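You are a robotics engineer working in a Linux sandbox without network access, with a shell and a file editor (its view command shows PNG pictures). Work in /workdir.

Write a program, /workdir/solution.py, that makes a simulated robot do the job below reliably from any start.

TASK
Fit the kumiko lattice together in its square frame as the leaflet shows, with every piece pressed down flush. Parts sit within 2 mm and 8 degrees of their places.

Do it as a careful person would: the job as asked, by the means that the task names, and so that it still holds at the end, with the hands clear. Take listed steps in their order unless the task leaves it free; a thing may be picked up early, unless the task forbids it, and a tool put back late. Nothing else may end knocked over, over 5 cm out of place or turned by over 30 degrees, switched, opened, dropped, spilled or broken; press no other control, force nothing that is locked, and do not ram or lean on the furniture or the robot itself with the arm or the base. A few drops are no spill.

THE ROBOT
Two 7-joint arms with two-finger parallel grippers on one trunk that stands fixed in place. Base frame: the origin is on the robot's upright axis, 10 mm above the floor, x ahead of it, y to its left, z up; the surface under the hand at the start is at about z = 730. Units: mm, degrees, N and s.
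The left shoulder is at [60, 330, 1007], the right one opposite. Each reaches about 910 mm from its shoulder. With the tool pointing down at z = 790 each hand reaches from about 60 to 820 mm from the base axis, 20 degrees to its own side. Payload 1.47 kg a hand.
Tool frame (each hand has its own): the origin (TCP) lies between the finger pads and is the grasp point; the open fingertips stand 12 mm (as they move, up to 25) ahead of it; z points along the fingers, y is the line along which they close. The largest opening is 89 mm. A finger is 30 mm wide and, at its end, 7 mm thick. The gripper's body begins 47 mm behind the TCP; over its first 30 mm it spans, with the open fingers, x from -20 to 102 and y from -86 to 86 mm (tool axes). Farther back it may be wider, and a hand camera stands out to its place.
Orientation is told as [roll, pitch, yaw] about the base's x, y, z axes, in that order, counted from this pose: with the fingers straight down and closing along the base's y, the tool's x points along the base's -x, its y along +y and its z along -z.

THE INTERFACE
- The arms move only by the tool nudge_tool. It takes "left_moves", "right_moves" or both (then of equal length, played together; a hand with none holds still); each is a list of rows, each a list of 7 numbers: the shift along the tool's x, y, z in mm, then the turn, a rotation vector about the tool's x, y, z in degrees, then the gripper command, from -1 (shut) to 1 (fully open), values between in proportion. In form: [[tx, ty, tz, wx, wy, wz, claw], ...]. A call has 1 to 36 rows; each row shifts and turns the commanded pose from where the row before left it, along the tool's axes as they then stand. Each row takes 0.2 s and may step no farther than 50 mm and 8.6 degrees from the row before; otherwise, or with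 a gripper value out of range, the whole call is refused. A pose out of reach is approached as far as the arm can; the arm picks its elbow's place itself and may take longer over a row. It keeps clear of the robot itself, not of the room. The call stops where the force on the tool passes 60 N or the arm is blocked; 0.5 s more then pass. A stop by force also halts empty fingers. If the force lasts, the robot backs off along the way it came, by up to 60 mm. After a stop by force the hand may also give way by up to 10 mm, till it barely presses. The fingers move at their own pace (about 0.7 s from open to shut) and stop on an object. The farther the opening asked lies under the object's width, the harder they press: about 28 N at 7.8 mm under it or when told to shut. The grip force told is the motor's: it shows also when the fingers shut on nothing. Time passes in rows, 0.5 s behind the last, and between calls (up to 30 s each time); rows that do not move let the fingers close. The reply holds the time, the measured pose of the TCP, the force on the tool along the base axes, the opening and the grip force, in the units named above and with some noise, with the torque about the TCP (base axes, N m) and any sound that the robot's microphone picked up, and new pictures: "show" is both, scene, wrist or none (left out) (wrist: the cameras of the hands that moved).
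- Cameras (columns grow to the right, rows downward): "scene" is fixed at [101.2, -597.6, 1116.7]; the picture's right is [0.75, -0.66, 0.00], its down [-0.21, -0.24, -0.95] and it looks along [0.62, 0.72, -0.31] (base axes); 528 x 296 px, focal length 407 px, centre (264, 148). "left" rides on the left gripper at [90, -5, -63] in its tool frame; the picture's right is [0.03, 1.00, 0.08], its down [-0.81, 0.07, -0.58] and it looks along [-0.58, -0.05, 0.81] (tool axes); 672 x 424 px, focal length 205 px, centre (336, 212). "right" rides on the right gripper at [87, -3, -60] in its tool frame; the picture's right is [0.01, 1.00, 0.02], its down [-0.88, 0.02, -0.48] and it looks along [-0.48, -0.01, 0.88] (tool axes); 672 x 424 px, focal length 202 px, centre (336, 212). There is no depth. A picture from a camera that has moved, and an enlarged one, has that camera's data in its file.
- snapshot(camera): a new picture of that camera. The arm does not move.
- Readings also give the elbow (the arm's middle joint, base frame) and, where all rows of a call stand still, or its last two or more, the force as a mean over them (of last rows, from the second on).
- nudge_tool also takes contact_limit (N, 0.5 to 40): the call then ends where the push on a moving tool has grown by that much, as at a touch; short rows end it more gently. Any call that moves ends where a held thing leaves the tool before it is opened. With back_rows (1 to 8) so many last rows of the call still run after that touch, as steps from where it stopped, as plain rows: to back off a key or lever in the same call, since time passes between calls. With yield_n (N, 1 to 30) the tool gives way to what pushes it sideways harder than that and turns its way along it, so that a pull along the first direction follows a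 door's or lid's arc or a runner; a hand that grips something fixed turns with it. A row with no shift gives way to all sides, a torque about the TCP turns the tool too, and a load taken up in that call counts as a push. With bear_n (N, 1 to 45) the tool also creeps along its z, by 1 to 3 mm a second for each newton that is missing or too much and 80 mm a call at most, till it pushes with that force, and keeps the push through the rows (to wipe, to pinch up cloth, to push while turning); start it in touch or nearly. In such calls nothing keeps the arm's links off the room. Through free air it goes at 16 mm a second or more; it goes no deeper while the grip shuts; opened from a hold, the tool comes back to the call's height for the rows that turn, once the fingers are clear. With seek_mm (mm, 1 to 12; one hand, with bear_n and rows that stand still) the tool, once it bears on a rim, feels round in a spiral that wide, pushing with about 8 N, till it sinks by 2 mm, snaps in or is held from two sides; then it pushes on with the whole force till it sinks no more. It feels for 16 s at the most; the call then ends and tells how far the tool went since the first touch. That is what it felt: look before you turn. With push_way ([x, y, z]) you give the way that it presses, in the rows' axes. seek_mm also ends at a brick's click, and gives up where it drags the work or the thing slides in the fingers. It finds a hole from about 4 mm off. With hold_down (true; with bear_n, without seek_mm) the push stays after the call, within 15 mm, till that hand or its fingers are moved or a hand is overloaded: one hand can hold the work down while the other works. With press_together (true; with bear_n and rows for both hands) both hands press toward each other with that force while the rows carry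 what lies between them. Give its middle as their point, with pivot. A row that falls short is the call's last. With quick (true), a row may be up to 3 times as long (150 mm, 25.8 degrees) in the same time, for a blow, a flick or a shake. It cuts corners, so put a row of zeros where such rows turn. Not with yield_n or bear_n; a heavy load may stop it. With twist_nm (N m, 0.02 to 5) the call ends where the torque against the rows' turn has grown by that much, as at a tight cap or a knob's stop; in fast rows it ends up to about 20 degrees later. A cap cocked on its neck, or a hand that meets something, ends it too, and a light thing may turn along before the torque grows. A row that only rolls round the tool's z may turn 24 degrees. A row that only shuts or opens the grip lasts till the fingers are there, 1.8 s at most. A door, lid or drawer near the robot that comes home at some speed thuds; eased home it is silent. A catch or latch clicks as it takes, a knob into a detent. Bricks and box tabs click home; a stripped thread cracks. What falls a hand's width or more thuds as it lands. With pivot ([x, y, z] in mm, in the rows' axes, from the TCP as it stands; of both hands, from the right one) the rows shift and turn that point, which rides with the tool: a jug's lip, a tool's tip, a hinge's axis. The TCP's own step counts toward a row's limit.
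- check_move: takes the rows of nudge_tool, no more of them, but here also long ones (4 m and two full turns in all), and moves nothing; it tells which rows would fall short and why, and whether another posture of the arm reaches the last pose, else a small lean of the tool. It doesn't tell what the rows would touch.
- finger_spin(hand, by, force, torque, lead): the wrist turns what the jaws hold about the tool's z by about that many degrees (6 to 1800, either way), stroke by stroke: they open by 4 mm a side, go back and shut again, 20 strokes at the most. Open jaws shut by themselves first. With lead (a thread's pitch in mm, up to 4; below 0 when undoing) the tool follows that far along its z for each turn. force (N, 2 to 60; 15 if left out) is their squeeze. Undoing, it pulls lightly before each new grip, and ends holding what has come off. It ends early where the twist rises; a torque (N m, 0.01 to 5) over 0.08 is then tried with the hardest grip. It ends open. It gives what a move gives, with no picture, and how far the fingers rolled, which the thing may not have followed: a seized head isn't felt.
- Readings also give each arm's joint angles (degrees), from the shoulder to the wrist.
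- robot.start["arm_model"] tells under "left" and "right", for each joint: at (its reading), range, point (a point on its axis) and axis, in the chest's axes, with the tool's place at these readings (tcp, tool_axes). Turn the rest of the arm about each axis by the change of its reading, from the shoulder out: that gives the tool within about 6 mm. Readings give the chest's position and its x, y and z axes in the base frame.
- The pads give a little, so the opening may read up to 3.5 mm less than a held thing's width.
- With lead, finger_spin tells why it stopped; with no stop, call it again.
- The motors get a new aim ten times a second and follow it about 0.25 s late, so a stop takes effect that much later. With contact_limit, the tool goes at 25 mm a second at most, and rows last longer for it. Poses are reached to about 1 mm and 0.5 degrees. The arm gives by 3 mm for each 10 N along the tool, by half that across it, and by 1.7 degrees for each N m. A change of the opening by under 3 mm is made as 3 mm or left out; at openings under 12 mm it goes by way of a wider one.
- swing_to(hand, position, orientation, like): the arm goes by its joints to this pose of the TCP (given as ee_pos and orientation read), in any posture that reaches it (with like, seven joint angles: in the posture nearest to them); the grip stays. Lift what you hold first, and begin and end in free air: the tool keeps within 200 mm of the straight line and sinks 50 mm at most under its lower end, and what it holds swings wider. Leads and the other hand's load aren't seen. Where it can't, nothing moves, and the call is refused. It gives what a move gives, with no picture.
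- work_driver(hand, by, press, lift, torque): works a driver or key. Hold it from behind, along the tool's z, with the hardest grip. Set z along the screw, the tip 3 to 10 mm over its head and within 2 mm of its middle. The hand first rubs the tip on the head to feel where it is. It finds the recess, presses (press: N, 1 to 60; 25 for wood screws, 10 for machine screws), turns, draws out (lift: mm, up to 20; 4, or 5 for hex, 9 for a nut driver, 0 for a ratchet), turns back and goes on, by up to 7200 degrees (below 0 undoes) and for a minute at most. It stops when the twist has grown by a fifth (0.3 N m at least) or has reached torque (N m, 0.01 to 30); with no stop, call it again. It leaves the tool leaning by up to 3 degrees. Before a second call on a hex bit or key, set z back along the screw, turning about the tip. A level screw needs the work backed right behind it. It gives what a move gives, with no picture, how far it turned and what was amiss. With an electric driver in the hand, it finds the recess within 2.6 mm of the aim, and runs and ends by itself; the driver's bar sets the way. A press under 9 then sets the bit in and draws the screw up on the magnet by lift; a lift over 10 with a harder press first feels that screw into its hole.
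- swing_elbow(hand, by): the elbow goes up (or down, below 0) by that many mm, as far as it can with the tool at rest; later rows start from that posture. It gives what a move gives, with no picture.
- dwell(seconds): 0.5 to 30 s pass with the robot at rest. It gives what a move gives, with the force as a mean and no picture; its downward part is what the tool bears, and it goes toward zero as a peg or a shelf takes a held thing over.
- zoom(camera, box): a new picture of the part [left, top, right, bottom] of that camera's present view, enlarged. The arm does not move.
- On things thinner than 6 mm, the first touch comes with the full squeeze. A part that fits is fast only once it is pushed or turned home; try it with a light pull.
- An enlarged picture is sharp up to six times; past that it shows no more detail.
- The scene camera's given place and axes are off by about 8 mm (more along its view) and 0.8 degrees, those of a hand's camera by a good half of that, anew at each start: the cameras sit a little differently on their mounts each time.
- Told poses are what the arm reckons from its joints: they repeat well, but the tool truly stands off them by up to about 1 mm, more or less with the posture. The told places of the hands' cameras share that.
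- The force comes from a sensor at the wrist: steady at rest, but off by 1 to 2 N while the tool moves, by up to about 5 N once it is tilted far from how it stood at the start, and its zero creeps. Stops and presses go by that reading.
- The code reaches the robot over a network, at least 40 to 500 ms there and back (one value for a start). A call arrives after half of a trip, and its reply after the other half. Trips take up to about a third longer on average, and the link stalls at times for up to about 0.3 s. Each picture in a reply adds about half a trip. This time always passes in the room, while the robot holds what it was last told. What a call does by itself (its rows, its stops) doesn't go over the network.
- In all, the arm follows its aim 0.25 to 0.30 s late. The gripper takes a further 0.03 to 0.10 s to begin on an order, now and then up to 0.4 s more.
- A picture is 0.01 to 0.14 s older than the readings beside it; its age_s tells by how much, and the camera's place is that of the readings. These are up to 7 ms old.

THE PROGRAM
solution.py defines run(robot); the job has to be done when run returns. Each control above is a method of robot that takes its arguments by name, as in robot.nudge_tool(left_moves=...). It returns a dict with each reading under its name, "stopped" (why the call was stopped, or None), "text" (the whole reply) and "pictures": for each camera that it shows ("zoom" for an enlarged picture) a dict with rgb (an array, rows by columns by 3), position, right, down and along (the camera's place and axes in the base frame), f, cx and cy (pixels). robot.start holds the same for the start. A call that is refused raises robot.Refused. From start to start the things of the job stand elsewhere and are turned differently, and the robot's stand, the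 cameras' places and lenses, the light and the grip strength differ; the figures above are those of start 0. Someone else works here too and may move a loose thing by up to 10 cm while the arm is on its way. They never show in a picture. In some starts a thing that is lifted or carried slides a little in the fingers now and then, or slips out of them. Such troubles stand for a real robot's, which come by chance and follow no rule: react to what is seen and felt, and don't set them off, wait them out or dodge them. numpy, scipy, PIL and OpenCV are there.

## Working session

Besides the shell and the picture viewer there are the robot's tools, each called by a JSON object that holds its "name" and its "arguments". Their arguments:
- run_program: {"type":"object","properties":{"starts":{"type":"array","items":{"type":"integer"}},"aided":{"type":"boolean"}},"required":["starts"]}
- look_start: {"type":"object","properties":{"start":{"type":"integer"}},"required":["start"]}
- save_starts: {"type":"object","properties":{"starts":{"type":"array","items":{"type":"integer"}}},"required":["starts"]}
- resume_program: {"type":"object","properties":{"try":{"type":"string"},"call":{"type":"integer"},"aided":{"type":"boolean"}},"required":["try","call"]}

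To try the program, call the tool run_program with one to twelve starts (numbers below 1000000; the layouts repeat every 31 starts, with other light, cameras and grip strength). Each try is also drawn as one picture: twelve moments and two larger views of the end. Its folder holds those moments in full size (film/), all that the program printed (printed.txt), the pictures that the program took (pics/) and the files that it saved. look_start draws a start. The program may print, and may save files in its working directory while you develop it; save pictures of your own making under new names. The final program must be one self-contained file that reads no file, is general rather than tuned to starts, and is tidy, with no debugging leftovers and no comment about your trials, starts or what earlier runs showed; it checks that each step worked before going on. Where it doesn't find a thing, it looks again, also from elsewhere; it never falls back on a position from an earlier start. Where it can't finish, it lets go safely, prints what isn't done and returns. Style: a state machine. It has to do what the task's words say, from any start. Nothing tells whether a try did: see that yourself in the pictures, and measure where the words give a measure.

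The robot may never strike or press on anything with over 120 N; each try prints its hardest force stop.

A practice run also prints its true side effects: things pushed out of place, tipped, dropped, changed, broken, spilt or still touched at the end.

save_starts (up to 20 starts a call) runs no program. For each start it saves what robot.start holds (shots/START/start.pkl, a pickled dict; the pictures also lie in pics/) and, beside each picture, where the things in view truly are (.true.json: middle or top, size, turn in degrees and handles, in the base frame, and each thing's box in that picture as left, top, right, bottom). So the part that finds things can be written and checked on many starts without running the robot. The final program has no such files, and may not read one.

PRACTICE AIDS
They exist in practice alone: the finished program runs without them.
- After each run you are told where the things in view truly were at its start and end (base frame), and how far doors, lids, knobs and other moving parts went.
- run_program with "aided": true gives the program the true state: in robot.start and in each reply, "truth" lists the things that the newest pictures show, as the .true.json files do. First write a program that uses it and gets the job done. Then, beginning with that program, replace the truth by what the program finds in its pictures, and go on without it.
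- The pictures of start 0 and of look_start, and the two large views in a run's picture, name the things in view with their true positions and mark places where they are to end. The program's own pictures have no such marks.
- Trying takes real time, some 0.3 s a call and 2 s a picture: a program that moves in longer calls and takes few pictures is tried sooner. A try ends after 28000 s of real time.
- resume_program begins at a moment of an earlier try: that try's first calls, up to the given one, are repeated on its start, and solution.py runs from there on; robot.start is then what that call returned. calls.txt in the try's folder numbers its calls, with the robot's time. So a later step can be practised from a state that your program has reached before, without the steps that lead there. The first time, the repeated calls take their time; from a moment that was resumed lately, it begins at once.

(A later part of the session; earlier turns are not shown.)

View /workdir/view/a.png

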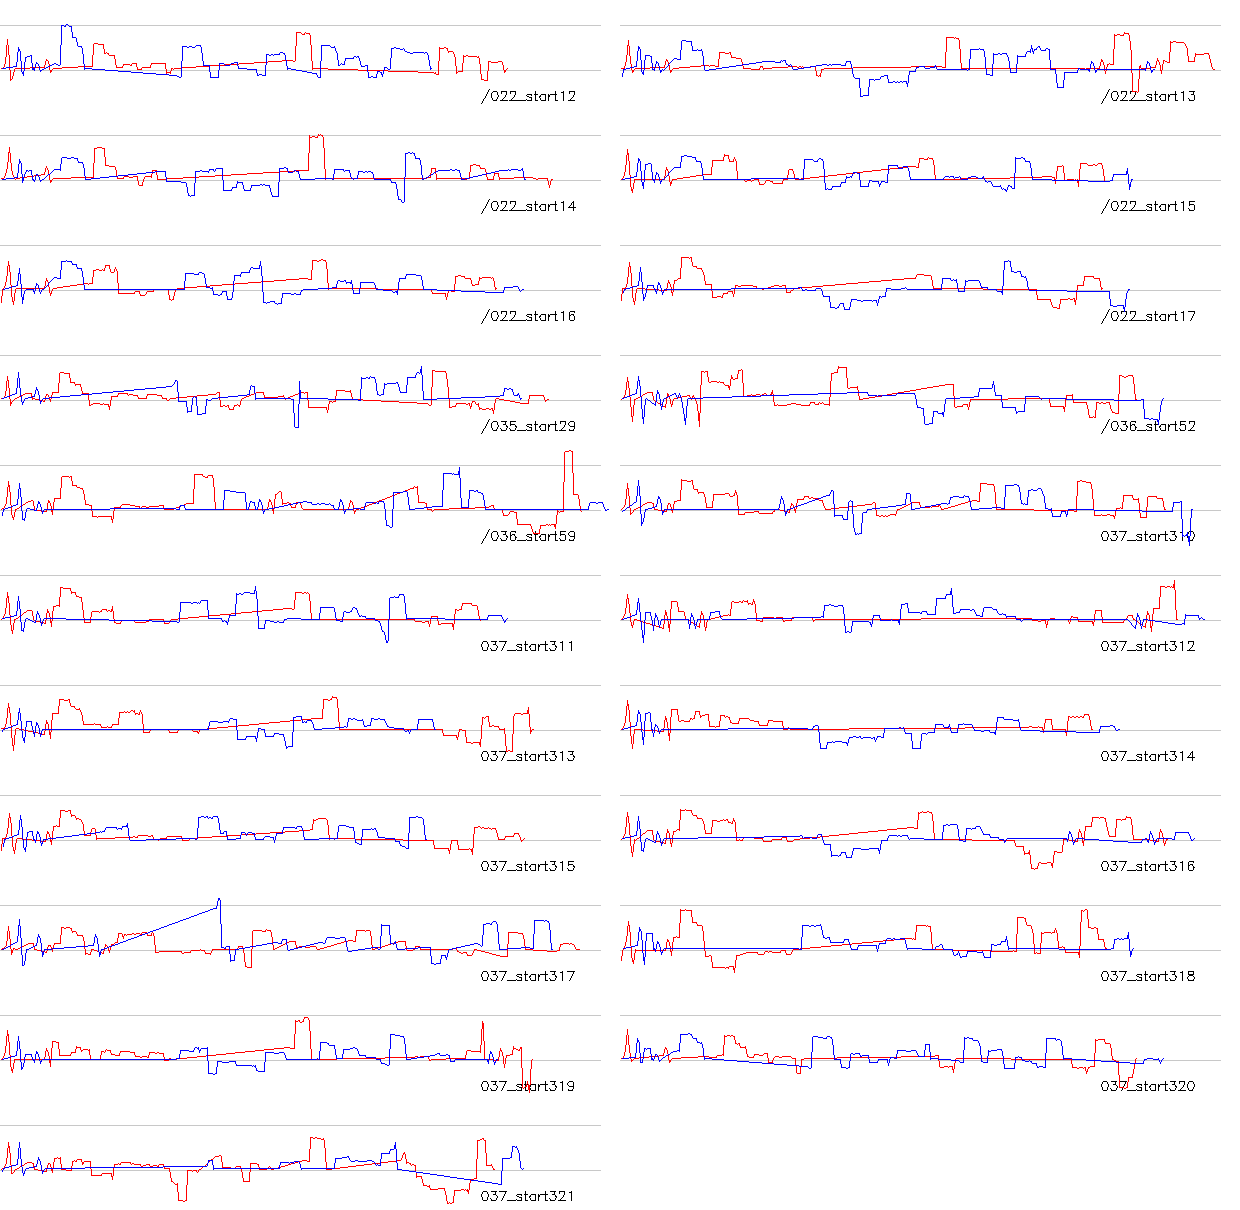

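```bash
cd /workdir; sed -n '817,880p' runs/037_start319/log.txt | cut -c1-200; grep -h -A1 "STATE approach ring" runs/037_*/log.txt | grep plan; cat dev/tail.py
```

```text
[494]   . r nudge 10  t 1042.5 [521.6, -351.2, 993.4] [0.1, 19.7, 179.8] F [-0.6, -0.3, 0.3] M [0.06, -0.07, -0.01] op 88.9 g 0.0 q [-17, -16, 14, 135, 7, 41, -8] ey-309  
[496]   . r nudge 8  t 1045.5 [520.6, -220.1, 980.1] [0.1, 0.1, 180.0] F [-0.8, -0.3, -0.2] M [0.08, -0.12, -0.02] op 88.9 g 0.1 q [-12, 0, 25, 114, 0, 65, 14] ey-318  
[497]   . r swing 0  t 1047.9 [410.9, -349.7, 1000.4] [0.0, 0.1, -179.9] F [-0.8, -0.2, 0.4] M [0.06, -0.12, -0.03] op 88.9 g 0.0 q [-4, -24, 0, 135, 0, 69, -3] ey-325  
[498]   . l nudge 12  t 1051.3 [522.0, 78.2, 992.8] [0.3, 20.1, -180.0] F [-1.0, 0.4, 0.3] M [-0.03, -0.16, -0.03] op 88.9 g 0.1 q [5, -2, 26, 121, -13, 44, 40] ey303  
[500]   . l nudge 9  t 1054.5 [701.6, 78.3, 991.5] [-0.3, 20.2, 179.9] F [-0.7, 0.6, 0.6] M [-0.06, -0.11, -0.05] op 88.9 g 0.0 q [8, 31, 21, 78, -24, 56, 36] ey283  
[502]   . l nudge 10  t 1057.9 [702.2, 287.9, 993.0] [-0.1, 19.6, 179.9] F [-1.1, 0.6, 0.6] M [-0.07, -0.17, -0.05] op 88.9 g 0.0 q [-13, 20, 20, 95, -11, 47, 11] ey344  
[504]   . l nudge 10  t 1061.2 [521.5, 287.4, 991.4] [0.2, 20.3, -179.9] F [-0.6, 0.5, 0.6] M [-0.05, -0.08, -0.04] op 88.9 g 0.1 q [-17, -17, 22, 136, 7, 40, 0] ey300  
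[505]     fit fit_lattice frame 17 moved [-0.19  0.33  0.08  0.06 -0.02  0.03] sup 0.80
[505] found 1 [('r', 0, 0.74)] [('r', 0, 0.0)]
[505] STATE choose ring
[505] STATE approach ring
[505] plan L l50 d15 m0 c5.0 op 67.7 at [617.  288.2 760.5  -0.   -0.   -0. ]
[506]   . l nudge 16  t 1074.7 [613.7, 294.4, 812.6] [-0.1, 49.9, 120.2] F [-0.6, 0.8, 0.4] M [0.07, -0.09, 0.01] op 67.7 g 0.1 q [-18, 26, 10, 120, 76, 43, -132] ey376  
[507]     fit refit ring 1 moved [ 0.15  0.06 -0.5  -0.05  0.01  0.08] sup 0.59
[507]     fit refit ring 1 moved [ 0.17 -0.   -0.55 -1.29 -0.32  0.06] sup 0.60
[507] RES seen 0.59
[507] STATE grasp ring
[508]   . l nudge 2  t 1076.5 [614.5, 293.0, 808.6] [0.6, 50.1, 120.2] F [-0.8, 0.8, 0.6] M [0.09, -0.1, 0.03] op 67.7 g 0.1 q [-19, 27, 10, 119, 75, 44, -132] ey378  
[509]   . l nudge 3 {'contact_limit': 3.0} t 1078.0 [614.2, 294.1, 796.9] [-0.1, 49.9, 120.2] F [-0.6, 1.0, 0.3] M [0.03, -0.1, -0.01] op 67.7 g 0.2 q [-19, 28, 10, 119, 77, 42, -134] ey379  
[510]   . l nudge 10 {'contact_limit': 3.0} t 1080.8 [613.8, 293.9, 779.3] [-0.5, 50.3, 119.9] F [-0.5, 0.9, 0.6] M [0.07, -0.08, 0.01] op 67.7 g 0.1 q [-19, 31, 11, 118, 79, 42, -138] ey384  
[511]   . l nudge 2  t 1082.3 [613.7, 294.0, 779.5] [-0.5, 50.3, 119.9] F [-0.6, 1.0, 0.6] M [0.06, -0.08, 0.0] op 58.7 g 22.5 q [-19, 31, 11, 118, 79, 42, -138] ey384  
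[512]   . l nudge 3  t 1083.7 [613.7, 294.1, 786.8] [-0.5, 50.3, 119.9] F [-0.8, 0.7, 0.0] M [0.05, -0.13, 0.03] op 58.7 g 22.5 q [-19, 30, 11, 119, 78, 42, -137] ey382  
[512] STATE carry ring
[513]   . l nudge 17  t 1088.0 [676.1, -27.1, 826.5] [0.0, 50.0, 136.9] F [-0.8, 0.7, 0.1] M [0.04, -0.14, -0.01] op 58.7 g 22.5 q [19, 44, 19, 88, 114, -1, -131] ey237  
[514]   . l nudge 3 {'contact_limit': 2.5} t 1089.4 [677.2, -26.9, 814.8] [0.0, 50.0, 137.4] F [-0.7, 0.9, 0.1] M [0.04, -0.13, -0.03] op 58.7 g 23.1 q [21, 45, 16, 88, 118, 1, -133] ey230  
[514] STATE line_up ring
[516]     fit fit_lattice frame 17 moved [ 0.44  0.03  0.22  0.05 -0.16  0.09] sup 0.65
[516]     fit line_up ring 1 moved [ 0.47  0.01  1.17 -0.04  0.2   0.  ] sup 0.58
[516]     fit line_up ring 1 moved [ 0.47  0.02  4.18 -0.04  0.27  0.  ] sup 0.58
[516] held vs plan [ 0.67  0.01  0.19 -0.04  0.2   0.  ] off [ 0.38 -0.41 24.28 -0.19  0.28  0.16]
[516] STATE let_in ring
[517]   . l nudge 4  t 1092.6 [677.2, -26.1, 811.0] [-0.1, 50.0, 137.3] F [-1.0, 0.7, 0.2] M [0.06, -0.15, 0.01] op 58.7 g 23.1 q [21, 45, 15, 87, 119, 1, -134] ey229  
[518]   . l nudge 5 {'contact_limit': 2.5} t 1094.4 [677.7, -26.0, 803.3] [-0.2, 50.5, 136.7] F [-0.8, 0.9, 0.3] M [0.05, -0.12, -0.03] op 58.7 g 22.6 q [22, 46, 13, 87, 121, 3, -136] ey224  
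[518] RES sank to [ 0.28  0.54 12.84 -0.06 -0.22 -0.39]
[518] STATE release ring
[519]   . l nudge 2  t 1095.9 [677.7, -26.1, 803.5] [-0.2, 50.5, 136.7] F [-0.7, 0.9, 0.6] M [0.07, -0.1, -0.02] op 62.6 g 0.0 q [22, 46, 13, 87, 121, 3, -136] ey224  
[520]   . l nudge 4  t 1097.5 [677.6, -26.2, 824.0] [-0.3, 50.5, 136.7] F [-0.7, 0.7, 0.5] M [0.09, -0.1, -0.01] op 62.6 g 0.0 q [19, 44, 18, 88, 117, 0, -134] ey235  
[520] STATE press ring
[521]   . l nudge 2  t 1099.0 [677.6, -26.5, 823.9] [-0.2, 50.5, 136.7] F [-0.9, 0.7, 0.1] M [0.05, -0.15, 0.01] op 42.8 g 0.0 q [19, 44, 18, 88, 117, 0, -134] ey235  
[522]   . l nudge 12  t 1102.8 [691.5, -39.3, 826.5] [-0.1, 5.7, 136.7] F [-1.0, 0.6, 0.5] M [-0.08, -0.15, 0.01] op 42.8 g 0.1 q [43, 65, -31, 46, 31, 69, -24] ey157  
[523]   . l nudge 10 {'contact_limit': 2.5} t 1105.7 [691.3, -39.7, 806.8] [-0.2, 6.1, 137.2] F [-0.9, 0.8, 1.1] M [-0.06, -0.11, 0.0] op 42.8 g 0.1 q [43, 66, -31, 48, 32, 66, -24] ey154 S 10 (left h
[524]   . l nudge 6 {'bear_n': 10.0, 'push_way': [-0.1062640713362332, 0.003470887151899231, 0.9943318862861771]} t 1107.8 [691.8, -40.2, 806.6] [-0.2, 6.3, 137.1] F [-2.7, 1.7, 9.6] M [-0.03, 0.05, -
[525]   . l nudge 3  t 1109.2 [691.3, -39.3, 813.5] [-0.2, 6.3, 137.1] F [-0.6, 0.9, 0.3] M [-0.13, -0.09, 0.0] op 42.8 g 0.0 q [43, 65, -30, 49, 31, 66, -24] ey154  
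[526]   . l nudge 2  t 1110.5 [691.8, -40.0, 821.5] [-0.2, 6.4, 137.1] F [-1.2, 0.6, 0.5] M [-0.09, -0.19, 0.01] op 42.8 g 0.1 q [43, 64, -30, 48, 31, 67, -24] ey156  
[526] RES press -0.1
[526] STATE inspect ring
[527]   . l nudge 7  t 1113.1 [657.9, -7.6, 823.3] [0.0, 14.6, 137.0] F [-0.7, 0.7, 0.7] M [-0.06, -0.11, 0.0] op 88.9 g 0.1 q [51, 46, -30, 84, 36, 44, -35] ey156  
[528]     fit fit_lattice frame 17 moved [-0.51 -0.28  0.14  0.1  -0.16 -0.09] sup 0.61
[528]     fit inspect ring 1 moved [-0.2   0.74 -1.03 -0.03  0.92  0.01] sup 0.61
[528] RES inspect [-0.2   0.74 -1.03 -0.03  0.92  0.01] 0.61
[528] STATE choose ring
[528] STATE review ring
[529]   . l nudge 12  t 1117.1 [621.2, -31.8, 922.9] [0.4, 19.9, -179.7] F [-0.9, 0.5, 0.4] M [-0.06, -0.15, -0.04] op 88.9 g 0.1 q [76, 41, -53, 89, 28, 48, 20] ey129  
[530]     fit fit_lattice frame 18 moved [ 0.21  0.16  0.47 -0.02 -0.02 -0.04] sup 0.68
[530] NOTE review [1. 1. 1. 1.]
[530] STATE finish ring
[531]   . l nudge 13  t 1121.4 [521.1, 220.3, 979.2] [-0.2, 0.2, 180.0] F [-0.9, 0.8, 0.6] M [-0.12, -0.15, 0.0] op 88.9 g 0.1 q [89, 1, -76, 115, 1, 65, 12] ey312  
[532]   . l swing 0  t 1124.2 [410.0, 350.5, 1000.0] [0.2, 0.0, -180.0] F [-0.4, 0.6, 0.9] M [-0.1, -0.07, -0.01] op 88.9 g 0.0 q [-4, -24, 0, 135, 0, 69, -4] ey325  
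[532] END real 1430
[543] plan R l50 d16 m0 c4.9 op 69.8 at [ 645.9 -258.5  749.2   -0.    -0.     0. ]
[478] plan R l0 d13 m0 c4.7 op 68.0 at [ 761.8 -304.1  752.2    0.     0.    -0. ]
[555] plan R l0 d11 m0 c5.0 op 61.9 at [ 680.1 -411.3  745.7    0.    -0.     0. ]
[505] plan L l0 d11 m0 c5.2 op 61.8 at [705.9 302.9 764.4   0.    0.    0. ]
[470] plan R l0 d13 m0 c4.3 op 68.9 at [ 606.9 -453.8  758.3    9.8   -0.2    0.1]
[497] plan L l29 d11 m0 c7.1 op 63.7 at [868.1 276.7 752.4   0.    0.    0. ]
[512] plan R l0 d13 m0 c4.5 op 69.0 at [ 711.5 -391.8  763.7   13.6   -0.5    0.6]
[545] plan R l0 d13 m0 c4.4 op 69.0 at [ 701.6 -274.8  765.4    0.    -0.     0. ]
[550] plan L l0 d13 m0 c4.2 op 69.8 at [585.3 425.1 755.   -0.   -0.    0. ]
[484] plan R l0 d10 m0 c5.2 op 61.3 at [ 664.3 -362.5  751.     0.    -0.    -0. ]
[481] plan L l50 d15 m0 c5.0 op 67.7 at [616.8 288.1 760.6  -0.   -0.   -0. ]
[505] plan L l50 d15 m0 c5.0 op 67.7 at [617.  288.2 760.5  -0.   -0.   -0. ]
[514] plan R l0 d13 m0 c4.5 op 69.5 at [ 627.8 -457.5  744.     9.4   -0.9    0.2]
[492] plan R l50 d15 m0 c5.2 op 65.0 at [ 758.2 -274.2  748.    -0.     0.    -0. ]


# ======================= development hooks (not in the final program)
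import pickle as _pk, time as _tm, zlib as _zl
np.set_printoptions(precision=2, suppress=True, linewidth=200)
_LOG = open('log.txt', 'w'); _N = [0]; _T0=_tm.time()
def log(*a): print('[%d]' % _N[0], *a, file=_LOG, flush=True)
class _Spy:
    def __init__(s, r): s._r = r; s.start = r.start; s.Refused = r.Refused
    def __getattr__(s, n):
        def f(**k):
            _N[0] += 1
            r = getattr(s._r, n)(**k)
            h = k.get('hand') or ('left' if 'left_moves' in k else 'right')
            if h + '_ee_pos' in r:
                o = {a: b for a, b in k.items() if 'moves' not in a and n == 'nudge_tool'}
                st = (r['stopped'] or '').replace('the commanded pose', '|')
                log('  .', h[0], n[:5], len(k.get(h + '_moves', [])), o or '', 't', r['clock'], r[h + '_ee_pos'], r[h + '_orientation'], 'F', r[h + '_force'], 'M', r[h + '_moment'], 'op', r[h + '_opening'], 'g', r[h + '_gripper_force'], 'q', np.round(r[h + '_joint angles']).astype(int).tolist(), 'ey%d' % r[h + '_elbow'][1], st.split('|')[0].replace('the force on the tool changed by as much as was asked','TOUCH').replace('stopped in row','S'), r.get('sound', ''))
            elif 'pictures' in r: s.last = list(r['pictures'].values())[0]
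            return r
        return f
_look = Arm.look; _VF = open('views.pkl', 'wb')
def _look2(self, *a, **k):
    v = _look(self, *a, **k); v.n = _N[0]
    pic = {k: x for k, x in self.robot.last.items() if k != 'rgb'}
    _pk.dump(dict(n=_N[0], hand=self.name, pic=pic, mount=self.mount.six(), pose=self.pose.six(), open=self.opening, zoom=bool(a or k)), _VF); _VF.flush()
    return v
Arm.look = _look2
_fit = fit; _FF = open('fits.pkl', 'wb')
def _bd(b): return (b.kind, b.stance, b.pose.six())
def fit(views, group, others, spread, *a, **k):
    import sys
    fr = sys._getframe(1)
    while fr.f_code.co_name in ('<listcomp>', 'fit_piece', 'g'): fr = fr.f_back
    who = fr.f_code.co_name; g0 = [_bd(b) for b in group]; p0 = group[0].pose
    m = _fit(views, group, others, spread, *a, **k)
    if who not in ('confirm','<genexpr>'):
        _pk.dump(dict(n=_N[0], who=who, views=[v.n for v in views], before=g0, after=[_bd(b) for b in group], others=[_bd(b) for b in others], spread=spread, axes=k.get('axes') and k['axes'].six(), unit=max(group[0].shape.high[0] / np.concatenate([p[0] for p in PRISMS[group[0].kind]])[:, 0].max(), 0)), _FF); _FF.flush()
        log('    fit', who, group[0].kind, len(group), 'moved', (p0.inv() @ group[0].pose).six(), 'sup %.2f' % m)
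    return m
def desc(p):
    if isinstance(p,Shove): return 'SHOVE %s%d %s w%s t%d c%.1f op at %s'%(p.piece.kind[0],p.piece.stance,p.arm.name[0].upper(),p.way[:2].round(),p.hand.tilt(),p.cost,p.piece.pose.six().round(1))
    g=p.grasp;ro=((p.piece.pose@turn(z=p.pick.spin)@g.hand).inv()@p.pick.hand).six()[3:]
    return '%s l%d d%d m%d%s c%.1f op %.1f at %s'%(p.arm.name[0].upper(),round(g.hand.tilt()),g.depth,g.middle[0],' r%d'%norm(ro) if norm(ro)>1 else '',p.cost,p.pick.opening,p.piece.pose.six().round(1))
_isat = Arm.is_at
def _isat2(self, pose):
    m = (pose.inv() @ self.pose).six()
    if norm(m[:3]) > 5 or norm(m[3:]) > 2: log('NOTE miss', m.round(1))
    return _isat(self, pose)
Arm.is_at = _isat2
def _state(name):
    f = getattr(Job, name)
    @functools.wraps(f)
    def g(self):
        log('STATE', name, self.place and self.place.name); _CUR[:] = [name, self]; _SH.clear()
        if name in ('shove', 'approach'): log('plan', desc(self.plan))
        try: r = f(self)
        except Exception as e:
            log('TROUBLE', e)
            if not isinstance(e, Trouble):
                import traceback; log(traceback.format_exc())
            raise
        if name == 'grasp' and not self.arm.load_width: log('NOTE grasp missed')
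        if name == 'line_up': log('held vs plan', (self.plan.grasp.hand @ self.hold.hand.inv()).six(), 'off', (self.target.inv() @ self.piece.pose).six())
        if name == 'let_in': log('RES sank to', (self.target.inv() @ self.arm.pose @ self.hold.hand.inv()).six())
        if name == 'review': log('NOTE review', np.sort(_SH)[:4])
        return r
    setattr(Job, name, g)
_CUR = [None, None]; _SH = []
for _n in 'unfold calibrate gauge survey choose shove approach grasp nudge relay set_down hand_over carry line_up let_in release press inspect recover review finish'.split(): _state(_n)
def _after(owner, name, hook):
    f = owner[name] if isinstance(owner, dict) else getattr(owner, name)
    def g(*a, **k):
        r = f(*a, **k); hook(r, *a); return r
    owner.__setitem__(name, g) if isinstance(owner, dict) else setattr(owner, name, g)
def _found(r, rated, known, least):
    if least == SURE:
        R = sorted(rated, key=lambda e: -e[0]); D = lambda X: [(p.kind[0], p.stance, round(float(x), 2)) for x, p in X]
        log('found', len(r), D([e for e in R if e[1] in r][-3:]), D([e for e in R if all(gap(e[1].outline(), p.outline()) > -2 for p in r)][:2]))
_G = globals()
_after(Job, 'adopt_calibration', lambda r, s, *a: log('cal', s.kit.unit * 206, s.frame.pose.six(), r))
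_after(_G, 'best_pieces', _found)
_after(_G, 'find_leaflet', lambda r, v, m: log('leaflet', (shift(-m.half[0]) @ m.pose.inv() @ r.pose).six(), 'mat', m.pose.six(), m.half))
_after(_G, 'refit', lambda r, v, p, o: p is _CUR[1].plan.piece and log('RES seen %.2f' % r))
_after(_G, 'feeling_round', lambda r, s, radius: log('RES wiggle', radius, 'from %.1f' % _CUR[1].height()))
_after(_G, 'fit_piece', lambda r, v, p, *a: _CUR[0] == 'inspect' and log('RES inspect', (_CUR[1].seated(_CUR[1].place).pose.inv() @ p.pose).six(), '%.2f' % r))
_after(_G, 'colour_share', lambda r, *a: _SH.append(r))
_after(_G, 'find_strays', lambda r, *a: [log('NOTE stray', p.kind, p.stance, p.pose.t.round(), 'tilt %.0f' % p.pose.tilt(), 'r %.2f' % (x + STRAY_DISCOUNT)) for x, p in r])
_after(Arm, 'press', lambda r, *a: log('RES press %.1f' % r))
_run = run
def run(robot):
    try: _run(_Spy(robot))
    finally: log('END real %.0f' % (_tm.time() - _T0))
```

```bash
cd /workdir; cat dev/lib.py | head -60; python3 - <<'E'
import pickle
s=pickle.load(open('shots/1/start.pkl','rb'))
import pprint
pprint.pprint(s['arm_model'],width=200)
E
ls shots | tr '\n' ' '; grep -c "elbow" runs/037_*/log.txt
```

```text
import os;os.environ["OMP_NUM_THREADS"]=os.environ["OPENBLAS_NUM_THREADS"]="1"
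import glob,pickle,time,sys,json
src=''.join(open(f).read() for f in sorted(glob.glob('/workdir/src/[a-y]_*.py')))
open('/tmp/all_src.py','w').write(src)
exec(compile(src,'/tmp/all_src.py','exec'))
np.set_printoptions(precision=2,suppress=True,linewidth=200)
def rgb8(v): return (255*v.image**(1/2.2)).clip(0,255).astype(np.uint8)[:,:,::-1].copy()
def draw(v,bodies,sc=1,others=()):
    im=cv2.resize(rgb8(v),None,fx=sc,fy=sc,interpolation=cv2.INTER_CUBIC)
    m=cv2.resize(v.mask([v.gripper]).astype(np.uint8),None,fx=sc,fy=sc)
    cv2.drawContours(im,cv2.findContours(m,cv2.RETR_LIST,cv2.CHAIN_APPROX_SIMPLE)[0],-1,(255,128,0),1)
    for b in bodies:
        p=visible_edges(v,b,[*bodies,*others])[0]
        if len(p):
            for q in (v.project(p)+.5)*sc-.5: cv2.circle(im,tuple((q*16).astype(int)),10,(255,255,0),-1,cv2.LINE_AA,4)
    return im[::-1,::-1]
def mont(ims,out='/workdir/view/a.png',cols=3,sc=1):
    ims=[cv2.resize(np.ascontiguousarray(i),None,fx=sc,fy=sc,interpolation=cv2.INTER_AREA) for i in ims]
    while len(ims)%cols: ims.append(ims[0]*0)
    cv2.imwrite(out,np.vstack([np.hstack(ims[i:i+cols]) for i in range(0,len(ims),cols)]))
def recview(r,mount=Pose()): return View(r['pic'],mount,Body('gripper',gripper_shape(r['open']),Pose(r['R'],r['p'])))
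KN={'long bar':'bar','cross piece':'cross','green diamond':'diamond'}
def truth_bodies(T,u):
    out=[]
    for x in T[1:]:
        k=KN.get(x['name'],'ring' if 'ring' in x['name'] else None)
        if k is None: continue
        st=180 if x['tilt']>90 and k in('bar','cross') else 0
        out.append(Body(k,Shape(PRISMS[k],u,st),shift(*x['centre'])@turn(z=x['yaw']),st))
    return out
def loadall(f):
    out=[]
    with open(f,'rb') as h:
        while True:
            try: out.append(pickle.load(h))
            except Exception: return out
def runviews(d):
    R=loadall(d+'/views.pkl');P=sorted([f for f in glob.glob(d+'/pics/*.png') if not f.split('/')[-1].startswith('000_')],key=lambda f:int(f.split('/')[-1].split('_')[0]))
    for r,f in zip(R,P[-len(R):] if len(P)>len(R) else P): r['file']=f
    return R
def mkview(r):
    pic=dict(r['pic'],rgb=cv2.imread(r['file'])[:,:,::-1]);v=View(pic,Pose.of(r['mount']),Body('gripper',gripper_shape(r['open']),Pose.of(r['pose'])));v.n=r['n'];return v
NS=[]
_mi=Mat.__init__
def _mi2(s,p,h):
    _mi(s,p,h);s.leaflet=Body('leaflet',Shape([(rectangle(-3,80,-216,216),-3,426)]),p@shift(h[0]+6,0,-9)@turn(y=28))
Mat.__init__=_mi2
def log(*a): print(*a)
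{'left': {'at': [72.66, -24.38, -41.26, 116.85, -15.95, 82.26, -143.72],
          'axis': [[0.0, 0.0, -1.0], [0.9545, 0.2981, 0.0], [0.123, -0.394, -0.9108], [0.5386, 0.7974, -0.2722], [-0.7992, 0.5857, 0.1346], [0.5911, 0.8066, 0.0001], [-0.0001, 0.0, 1.0]],
          'point': [[60.0, 330.0, 0.0], [60.0, 330.0, 0.0], [23.9, 445.4, 266.9], [67.7, 421.5, 283.2], [362.1, 232.1, 310.9], [362.1, 232.1, 310.9], [423.4, 187.2, 213.9]],
          'range': [[-175.0, 175.0], [-116.0, 118.0], [-175.0, 175.0], [-3.0, 181.0], [-175.0, 175.0], [-95.0, 178.0], [-175.0, 175.0]],
          'slides': [False, False, False, False, False, False, False],
          'tcp': [423.5, 187.2, 64.1],
          'tool_axes': [[-1.0, -0.0008, -0.0001], [-0.0008, 1.0, 0.0], [0.0001, 0.0, -1.0]]},
 'right': {'at': [96.99, -29.03, -73.71, 115.55, -28.85, 75.29, -146.45],
           'axis': [[0.0, 0.0, 1.0], [-0.9926, -0.1217, 0.0], [0.059, -0.4817, 0.8744], [-0.3806, 0.7989, 0.4658], [0.8072, 0.5328, -0.2543], [-0.5511, 0.8344, -0.001], [0.0003, -0.001, -1.0]],
           'point': [[60.0, -330.0, 0.0], [60.0, -330.0, 0.0], [77.3, -471.1, 256.2], [125.8, -452.2, 263.3], [437.2, -291.4, 241.9], [437.2, -291.4, 241.9], [500.6, -249.6, 144.9]],
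           'range': [[-175.0, 175.0], [-116.0, 118.0], [-175.0, 175.0], [-3.0, 181.0], [-175.0, 175.0], [-95.0, 178.0], [-175.0, 175.0]],
           'slides': [False, False, False, False, False, False, False],
           'tcp': [500.7, -249.7, -4.9],
           'tool_axes': [[-1.0, 0.002, -0.0003], [0.002, 1.0, -0.001], [0.0003, -0.001, -1.0]]}}
0 1 10 11 160 162 165 166 186 187 188 189 190 191 192 193 194 195 196 197 2 217 218 219 220 221 222 223 224 225 226 227 228 248 249 250 251 252 253 254 255 256 257 258 259 3 31 34 4 41 5 6 62 65 7 72 8 9 runs/037_start310/log.txt:0
runs/037_start311/log.txt:0
runs/037_start312/log.txt:0
runs/037_start313/log.txt:0
runs/037_start314/log.txt:0
runs/037_start315/log.txt:0
runs/037_start316/log.txt:0
runs/037_start317/log.txt:0
runs/037_start318/log.txt:0
runs/037_start319/log.txt:0
runs/037_start320/log.txt:0
runs/037_start321/log.txt:0
```

```bash
cd /workdir; sed -n '480,486p' runs/037_start319/calls.txt | cut -c1-400; grep -c swing_elbow runs/037_*/calls.txt | tr '\n' ' '; for r in 318 321 313; do for n in $(grep swing_elbow runs/037_start$r/calls.txt | awk '{print $1}' | tr -dc '0-9\n'); do grep -B12 "^\[$n\]   \." runs/037_start$r/log.txt | grep "   \. " | tail -3 | sed 's/F \[.*g [0-9.]* //' | cut -c1-150; echo; done; done | head -60
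```

```text
480 1008.6 s nudge_tool
481 1009.0 s zoom
482 1017.3 s nudge_tool
483 1020.3 s nudge_tool
484 1024.8 s nudge_tool
485 1027.3 s swing_to
486 1028.3 s swing_to
runs/037_start310/calls.txt:6 runs/037_start311/calls.txt:4 runs/037_start312/calls.txt:3 runs/037_start313/calls.txt:4 runs/037_start314/calls.txt:2 runs/037_start315/calls.txt:3 runs/037_start316/calls.txt:5 runs/037_start317/calls.txt:5 runs/037_start318/calls.txt:5 runs/037_start319/calls.txt:2 runs/037_start320/calls.txt:2 runs/037_start321/calls.txt:2 [6]   . l nudge 10  t 16.3 [597.5, -22.7, 830.1] [0.1, 24.9, -179.8] q [21, 33, 17, 103, -46, 32, 70] ey244  
[8]   . l nudge 18  t 21.7 [632.3, 37.6, 865.5] [-0.3, 0.0, 94.7] q [0, 46, 41, 77, -31, 68, -42] ey295  
[10]   . l swing 0  t 24.1 [628.0, 33.4, 860.9] [0.5, -0.1, 94.3] q [12, 42, 22, 78, -16, 64, -50] ey262  

[17]   . r nudge 15  t 45.6 [597.0, -23.0, 829.4] [0.3, 24.8, -179.8] q [23, 28, 9, 110, -40, 26, 64] ey-250  
[19]   . r nudge 18  t 51.0 [633.0, -83.3, 865.3] [0.0, 0.2, -95.1] q [-2, 40, 35, 84, -24, 63, -48] ey-309  
[21]   . r swing 0  t 53.1 [632.9, -82.9, 864.8] [0.0, 0.3, -95.2] q [1, 39, 30, 84, -21, 62, -50] ey-299  

[81]   . l nudge 2  t 197.1 [718.7, 22.6, 810.7] [0.0, 6.0, 127.3] q [12, 64, 27, 50, -24, 65, -20] ey248  
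[82]   . l nudge 7  t 200.0 [684.3, 9.4, 811.4] [-0.1, 14.7, 127.3] q [4, 51, 31, 78, -24, 44, -15] ey286  
[84]   . l swing 0  t 201.7 [684.5, 9.3, 811.9] [0.0, 14.8, 127.2] q [22, 47, 6, 79, 4, 41, -31] ey234  

[410]   . l nudge 2  t 790.1 [740.9, -27.3, 811.2] [-0.3, 17.9, 127.6] q [13, 65, 27, 52, -20, 51, -20] ey243  
[411]   . l nudge 6  t 793.1 [715.7, 2.9, 814.0] [0.1, 15.4, 127.6] q [8, 57, 28, 67, -20, 48, -19] ey267  
[413]   . l swing 0  t 795.3 [715.7, 2.4, 813.6] [0.1, 15.4, 127.5] q [13, 55, 19, 67, -11, 47, -24] ey253  

[434]   . l nudge 2  t 832.5 [614.6, -6.3, 808.8] [0.1, 0.4, 82.4] q [15, 47, 24, 78, -20, 59, -56] ey247  
[435]   . l nudge 8  t 835.4 [617.3, 26.8, 812.2] [-0.3, 14.9, 82.8] q [-1, 43, 32, 91, -10, 46, -68] ey304  
[437]   . l swing 0  t 837.3 [617.4, 26.7, 812.4] [-0.3, 14.8, 82.8] q [6, 41, 24, 91, -1, 46, -73] ey285  

[6]   . l nudge 9  t 16.0 [625.8, 66.6, 829.5] [0.0, 24.9, 179.9] q [14, 29, 13, 110, -42, 24, 60] ey274  
[8]   . l nudge 18  t 21.4 [661.5, 126.5, 865.3] [-0.2, 0.1, 95.2] q [-9, 44, 40, 80, -29, 66, -50] ey331  
[10]   . l swing 0  t 23.6 [661.3, 126.9, 865.0] [-0.2, 0.1, 95.2] q [3, 39, 21, 81, -15, 62, -58] ey298  

[516]   . r nudge 2  t 947.6 [705.5, 75.8, 810.9] [0.1, 18.2, -136.1] q [17, 61, 27, 59, -25, 46, -2] ey-226  
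[517]   . r nudge 6  t 949.8 [675.2, 47.0, 809.0] [-0.1, 15.2, -136.2] q [12, 54, 27, 73, -25, 44, -1] ey-250  
[519]   . r swing 0  t 951.2 [676.1, 47.1, 808.9] [-0.1, 15.3, -136.2] q [17, 52, 20, 74, -17, 42, -5] ey-236  

[6]   . l nudge 10  t 16.8 [567.2, -37.7, 829.5] [-0.1, 25.0, -179.9] q [25, 30, 15, 106, -46, 32, 74] ey236  
[8]   . l nudge 18  t 22.2 [602.9, 22.7, 864.8] [0.1, -0.1, 94.8] q [1, 42, 40, 83, -28, 65, -40] ey293  
[10]   . l swing 0  t 24.5 [602.8, 22.7, 864.9] [0.1, -0.1, 94.8] q [13, 37, 22, 84, -15, 62, -47] ey260  

[17]   . r nudge 14  t 46.0 [566.9, -37.8, 829.1] [0.0, 25.1, -180.0] q [19, 23, 13, 118, -46, 24, 70] ey-267  
[19]   . r nudge 18  t 51.3 [602.9, -98.2, 865.0] [-0.3, 0.0, -95.0] q [-8, 35, 39, 94, -24, 60, -47] ey-326  
[21]   . r swing 0  t 53.8 [602.5, -97.8, 864.9] [-0.3, 0.1, -95.0] q [14, 29, 10, 95, -6, 57, -58] ey-274  

[79]   . l nudge 2  t 191.3 [671.8, 25.9, 823.3] [-0.2, 0.2, 135.2] q [12, 55, 26, 63, -23, 67, -8] ey252  
[80]   . l nudge 8  t 194.2 [648.6, -2.1, 826.1] [0.3, 14.9, 135.6] q [6, 43, 29, 89, -23, 39, -3] ey282  
[82]   . l swing 0  t 197.7 [648.6, -1.9, 826.1] [0.3, 14.9, 135.6] q [12, 41, 21, 89, -14, 38, -8] ey264  

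[139]   . l nudge 2  t 305.3 [609.3, 25.8, 822.3] [0.0, 0.0, 90.4] q [11, 42, 24, 85, -19, 57, -50] ey265  
[140]   . l nudge 8  t 308.4 [610.1, 6.9, 826.8] [-0.6, 14.9, 90.3] q [2, 41, 31, 93, -10, 44, -58] ey295  
[142]   . l swing 0  t 309.8 [609.8, 6.5, 825.8] [-0.4, 14.9, 90.3] q [8, 39, 24, 93, -2, 44, -63] ey280  
```

```bash
cd /workdir; cat src/a_geometry.py | sed -n 1,231p
```

```text
"""Fit the kumiko lattice together in its frame.

The hand cameras are calibrated on the empty frame and the loose pieces are
surveyed. Each piece is then fetched, lined up over its place by eye, let in by
touch and pressed flush, in the leaflet's order. Job is the state machine.
"""
import contextlib
import functools
import itertools
from collections import Counter, namedtuple

import cv2
import numpy as np
from scipy.optimize import least_squares
from scipy.spatial.transform import Rotation

# The kit's proportions, in kit units. The size of a unit is measured on the frame.
FRAME_OUT, FRAME_IN, FRAME_SIDE, FRAME_HEIGHT = 103.0, 86.16, 22.5, 26.0
PITCH, SLOT_WIDTH, SLOT_END, HEIGHT = 60.0, 8.75, 92.5, 16.0
BAR_LENGTH, BAR_WIDTH, BAR_NOTCH = 183.76, 8.04, 8.65
CROSS_LENGTH, CROSS_WIDTH, CROSS_NOTCH = 71.83, 6.1, 6.9
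DIAMOND_OUT, DIAMOND_IN = (25.6, 7.15), (21.25, 5.32)
RING_OUT, RING_IN = 25.4, 20.0
USUAL_UNIT = 1.11

# The mat under the kit and the leaflet behind it, in mm.
MAT_SIZE, MAT_THICKNESS, LEAFLET_SIZE = (330.0, 730.0), 9.0, 426.0

# The gripper, in mm.
FULL_OPENING, FINGER_WIDTH = 88.8, 30.0

UP = np.array([0.0, 0.0, 1.0])


# ---------------------------------------------------------------- geometry

class Pose:
    """A rigid transform. `a @ b` chains poses, or maps points out of a's axes."""

    def __init__(self, R=np.eye(3), t=(0, 0, 0)):
        self.R, self.t = np.asarray(R, float), np.asarray(t, float)

    def __matmul__(self, other):
        if isinstance(other, Pose):
            R = self.R @ other.R
            orthonormal = 1.5 * R - 0.5 * R @ R.T @ R
            return Pose(orthonormal, self.R @ other.t + self.t)
        return np.asarray(other) @ self.R.T + self.t

    @staticmethod
    def of(six):
        """The pose given by a shift and a rotation vector in degrees."""
        return Pose(Rotation.from_rotvec(six[3:], degrees=True).as_matrix(), six[:3])

    def six(self):
        return np.r_[self.t, Rotation.from_matrix(self.R).as_rotvec(degrees=True)]

    def inv(self):
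        return Pose(self.R.T, -self.t @ self.R)

    def shifted(self, by):
        return Pose(self.R, self.t + by)

    def yaw(self):
        return np.degrees(np.arctan2(self.R[1, 0] - self.R[0, 1], self.R[0, 0] + self.R[1, 1]))

    def tilt(self):
        return np.degrees(np.arccos(np.clip(self.R[2, 2], -1, 1)))


def shift(x=0.0, y=0.0, z=0.0):
    return Pose(t=(x, y, z))


def turn(x=0.0, y=0.0, z=0.0):
    return Pose(cv2.Rodrigues(np.radians([x, y, z]))[0])


def wrap(angle, period=360.0):
    return (angle + period / 2) % period - period / 2


def norm(vectors):
    return np.linalg.norm(vectors, axis=-1)


def direction(vectors):
    return vectors / (norm(vectors)[..., None] + 1e-9)


def dot(a, b):
    return (a * b).sum(-1)


def rectangle(x0, x1, y0, y1):
    return np.array([[x0, y0], [x1, y0], [x1, y1], [x0, y1]], float)


def turned(polygon, angle):
    return polygon @ turn(z=angle).R[:2, :2].T


class Shape:
    """A solid made of convex prisms (polygon, bottom, top), with points on its edges."""

    def __init__(self, prisms, scale=1.0, roll=0):
        R = turn(x=roll).R
        self.planes = np.zeros((len(prisms), max(len(p[0]) for p in prisms) + 2, 4))
        self.planes[..., 3] = 1
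        self.corners, edges = [], []
        for planes, (polygon, bottom, top) in zip(self.planes, prisms):
            low, high = (np.c_[polygon, np.full(len(polygon), z)] * scale @ R.T for z in (bottom, top))
            sides, up = direction(np.cross(low - np.roll(low, 1, 0), R[:, 2])), R[:, 2]
            normals = np.r_[sides, [up, -up]]
            planes[:len(normals)] = np.c_[normals, dot(normals, np.r_[low, high[:1], low[:1]])]
            self.corners.append(np.r_[low, high])
            for i, side in enumerate(sides):
                edges += [self._along(high[i - 1], high[i], side, up),
                          self._along(low[i - 1], low[i], side, -up),
                          self._along(low[i - 1], high[i - 1], side, sides[i - 1])]
        self.vertices = np.concatenate(self.corners)
        self.low, self.high = self.vertices.min(0), self.vertices.max(0)
        edges = np.concatenate(edges)
        point, _, a, b = edges.transpose(1, 0, 2)
        on_a, on_b = (direction(m * dot(a, b)[:, None] - n) for m, n in ((a, b), (b, a)))
        seam = self.contains(point + 0.05 * a + 0.3 * on_a) | self.contains(point + 0.05 * b + 0.3 * on_b)
        point -= 0.07 * (a + b) * (1 - dot(a, b))[:, None]
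        self.edges = edges[~seam]
        self.top_edges = self.edges[self.edges[:, 0, 2] > self.high[2] - 0.3]

    @staticmethod
    def _along(start, end, face_a, face_b):
        """Samples of an edge: point, direction and the normals of the two faces that meet there."""
        length = norm(end - start)
        count = max(1, int(0.8 * length ** 0.7))
        share = (0.6 + (np.arange(count) + 0.5) / count * (length - 1.2)) / length
        points = start + share[:, None] * (end - start)
        return np.stack(np.broadcast_arrays(points, direction(end - start), face_a, face_b), 1)

    def distance(self, points):
        """How far the points lie outside the solid's faces; negative within it."""
        return (self.planes[..., :3] @ points.T - self.planes[..., 3:]).max(1).min(0)

    def contains(self, points):
        inside = ((points > self.low) & (points < self.high)).all(1)
        inside[inside] = self.distance(points[inside]) < 0
        return inside

    def hides(self, points, eye):
        """Which of the points the solid hides from the eye."""
        rays = eye - points + 1e-7
        a, b = (self.low - points) / rays, (self.high - points) / rays
        hit = np.minimum(a, b).max(1).clip(0) < np.maximum(a, b).min(1).clip(None, 1)
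        slope = self.planes[..., :3] @ rays[hit].T + 1e-9
        cut = (self.planes[..., 3:] - self.planes[..., :3] @ points[hit].T) / slope
        hit[hit] = (np.where(slope < 0, cut, 0).max(1) < np.where(slope > 0, cut, 1).min(1)).any(0)
        return hit


def frame_prisms():
    near, far = PITCH / 2 - SLOT_WIDTH / 2, PITCH / 2 + SLOT_WIDTH / 2
    rail = [rectangle(SLOT_END, FRAME_OUT, -SLOT_END, FRAME_OUT)]
    rail += [rectangle(FRAME_IN, SLOT_END, *span) for span in ((-FRAME_IN, -far), (-near, near), (far, SLOT_END))]
    floor = rectangle(-FRAME_OUT, FRAME_OUT, -FRAME_OUT, FRAME_OUT), HEIGHT / 2 - FRAME_SIDE, -HEIGHT / 2
    return [floor] + [(turned(part, 90 * k), -HEIGHT / 2, HEIGHT / 2) for k in range(4) for part in rail]


def strip_prisms(outline, teeth):
    return [(outline, -HEIGHT / 2, -0.2)] + [(tooth, -0.2, HEIGHT / 2) for tooth in teeth]


def bar_prisms():
    end, near, far = BAR_LENGTH / 2, PITCH / 2 - BAR_NOTCH / 2, PITCH / 2 + BAR_NOTCH / 2
    parts = [rectangle(*span, -BAR_WIDTH / 2, BAR_WIDTH / 2)
             for span in ((-end, end), (-end, -far), (-near, near), (far, end))]
    return strip_prisms(parts[0], parts[1:])


def cross_prisms():
    end, side, notch = CROSS_LENGTH / 2, CROSS_WIDTH / 2, CROSS_NOTCH / 2
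    arm = np.array([[end - side, -side], [end, 0], [end - side, side], [notch, side], [notch, -side]])
    return strip_prisms(np.r_[arm[:3], -arm[:3]], [arm, -arm])


def hoop_prisms(outer, inner, repeats):
    outer, inner = (np.concatenate([turned(np.array(part), 360 * k / repeats) for k in range(repeats)])
                    for part in (outer, inner))
    return [(np.array([inner[k - 1], outer[k - 1], outer[k], inner[k]]), -HEIGHT / 2, HEIGHT / 2)
            for k in range(len(outer))]


PRISMS = {
    "frame": frame_prisms(),
    "bar": bar_prisms(),
    "cross": cross_prisms(),
    "diamond": hoop_prisms(*([(a, -b), (a, b)] for a, b in (DIAMOND_OUT, DIAMOND_IN)), 4),
    "ring": hoop_prisms([(RING_OUT, 0)], [(RING_IN, 0)], 48),
}


def fingertip(opening):
    """How far the fingertips stand ahead of the TCP; they swing on an arc."""
    return np.sqrt(55.0 ** 2 - (opening / 2 - 9.0) ** 2) - 29.9


def gripper_shape(opening):
    """The parts of the gripper that get in its camera's way, in the hand's axes."""
    y, tip = opening / 2, fingertip(opening)
    side = [(rectangle(-17, 17, y - 0.2, y + 9), tip - 45, tip + 2),
            (rectangle(-17, 17, y + 3, y + 19), tip - 70, tip - 9),
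            (rectangle(-22, 22, y + 3, y + 32), tip - 75, tip - 42),
            (rectangle(-22, 22, 8, 66 + y / 2), -90, tip - 62)]
    body = rectangle(-42, 42, -70, 70), -200, -66
    return Shape([body] + side + [(-polygon, bottom, top) for polygon, bottom, top in side], roll=180)


class Body:
    """A shape at a pose. A strip's stance is its roll: notch up, sideways or down."""

    def __init__(self, kind, shape, pose, stance=0):
        self.kind, self.shape, self.pose, self.stance = kind, shape, pose, stance

    def outline(self):
        """The convex outline, seen from above."""
        return cv2.convexHull((self.pose @ self.shape.vertices)[:, :2].astype(np.float32))[:, 0]

    def distance(self, points):
        return self.shape.distance(self.pose.inv() @ points)

    def top(self):
        return (self.pose @ self.shape.vertices)[:, 2].max()
```

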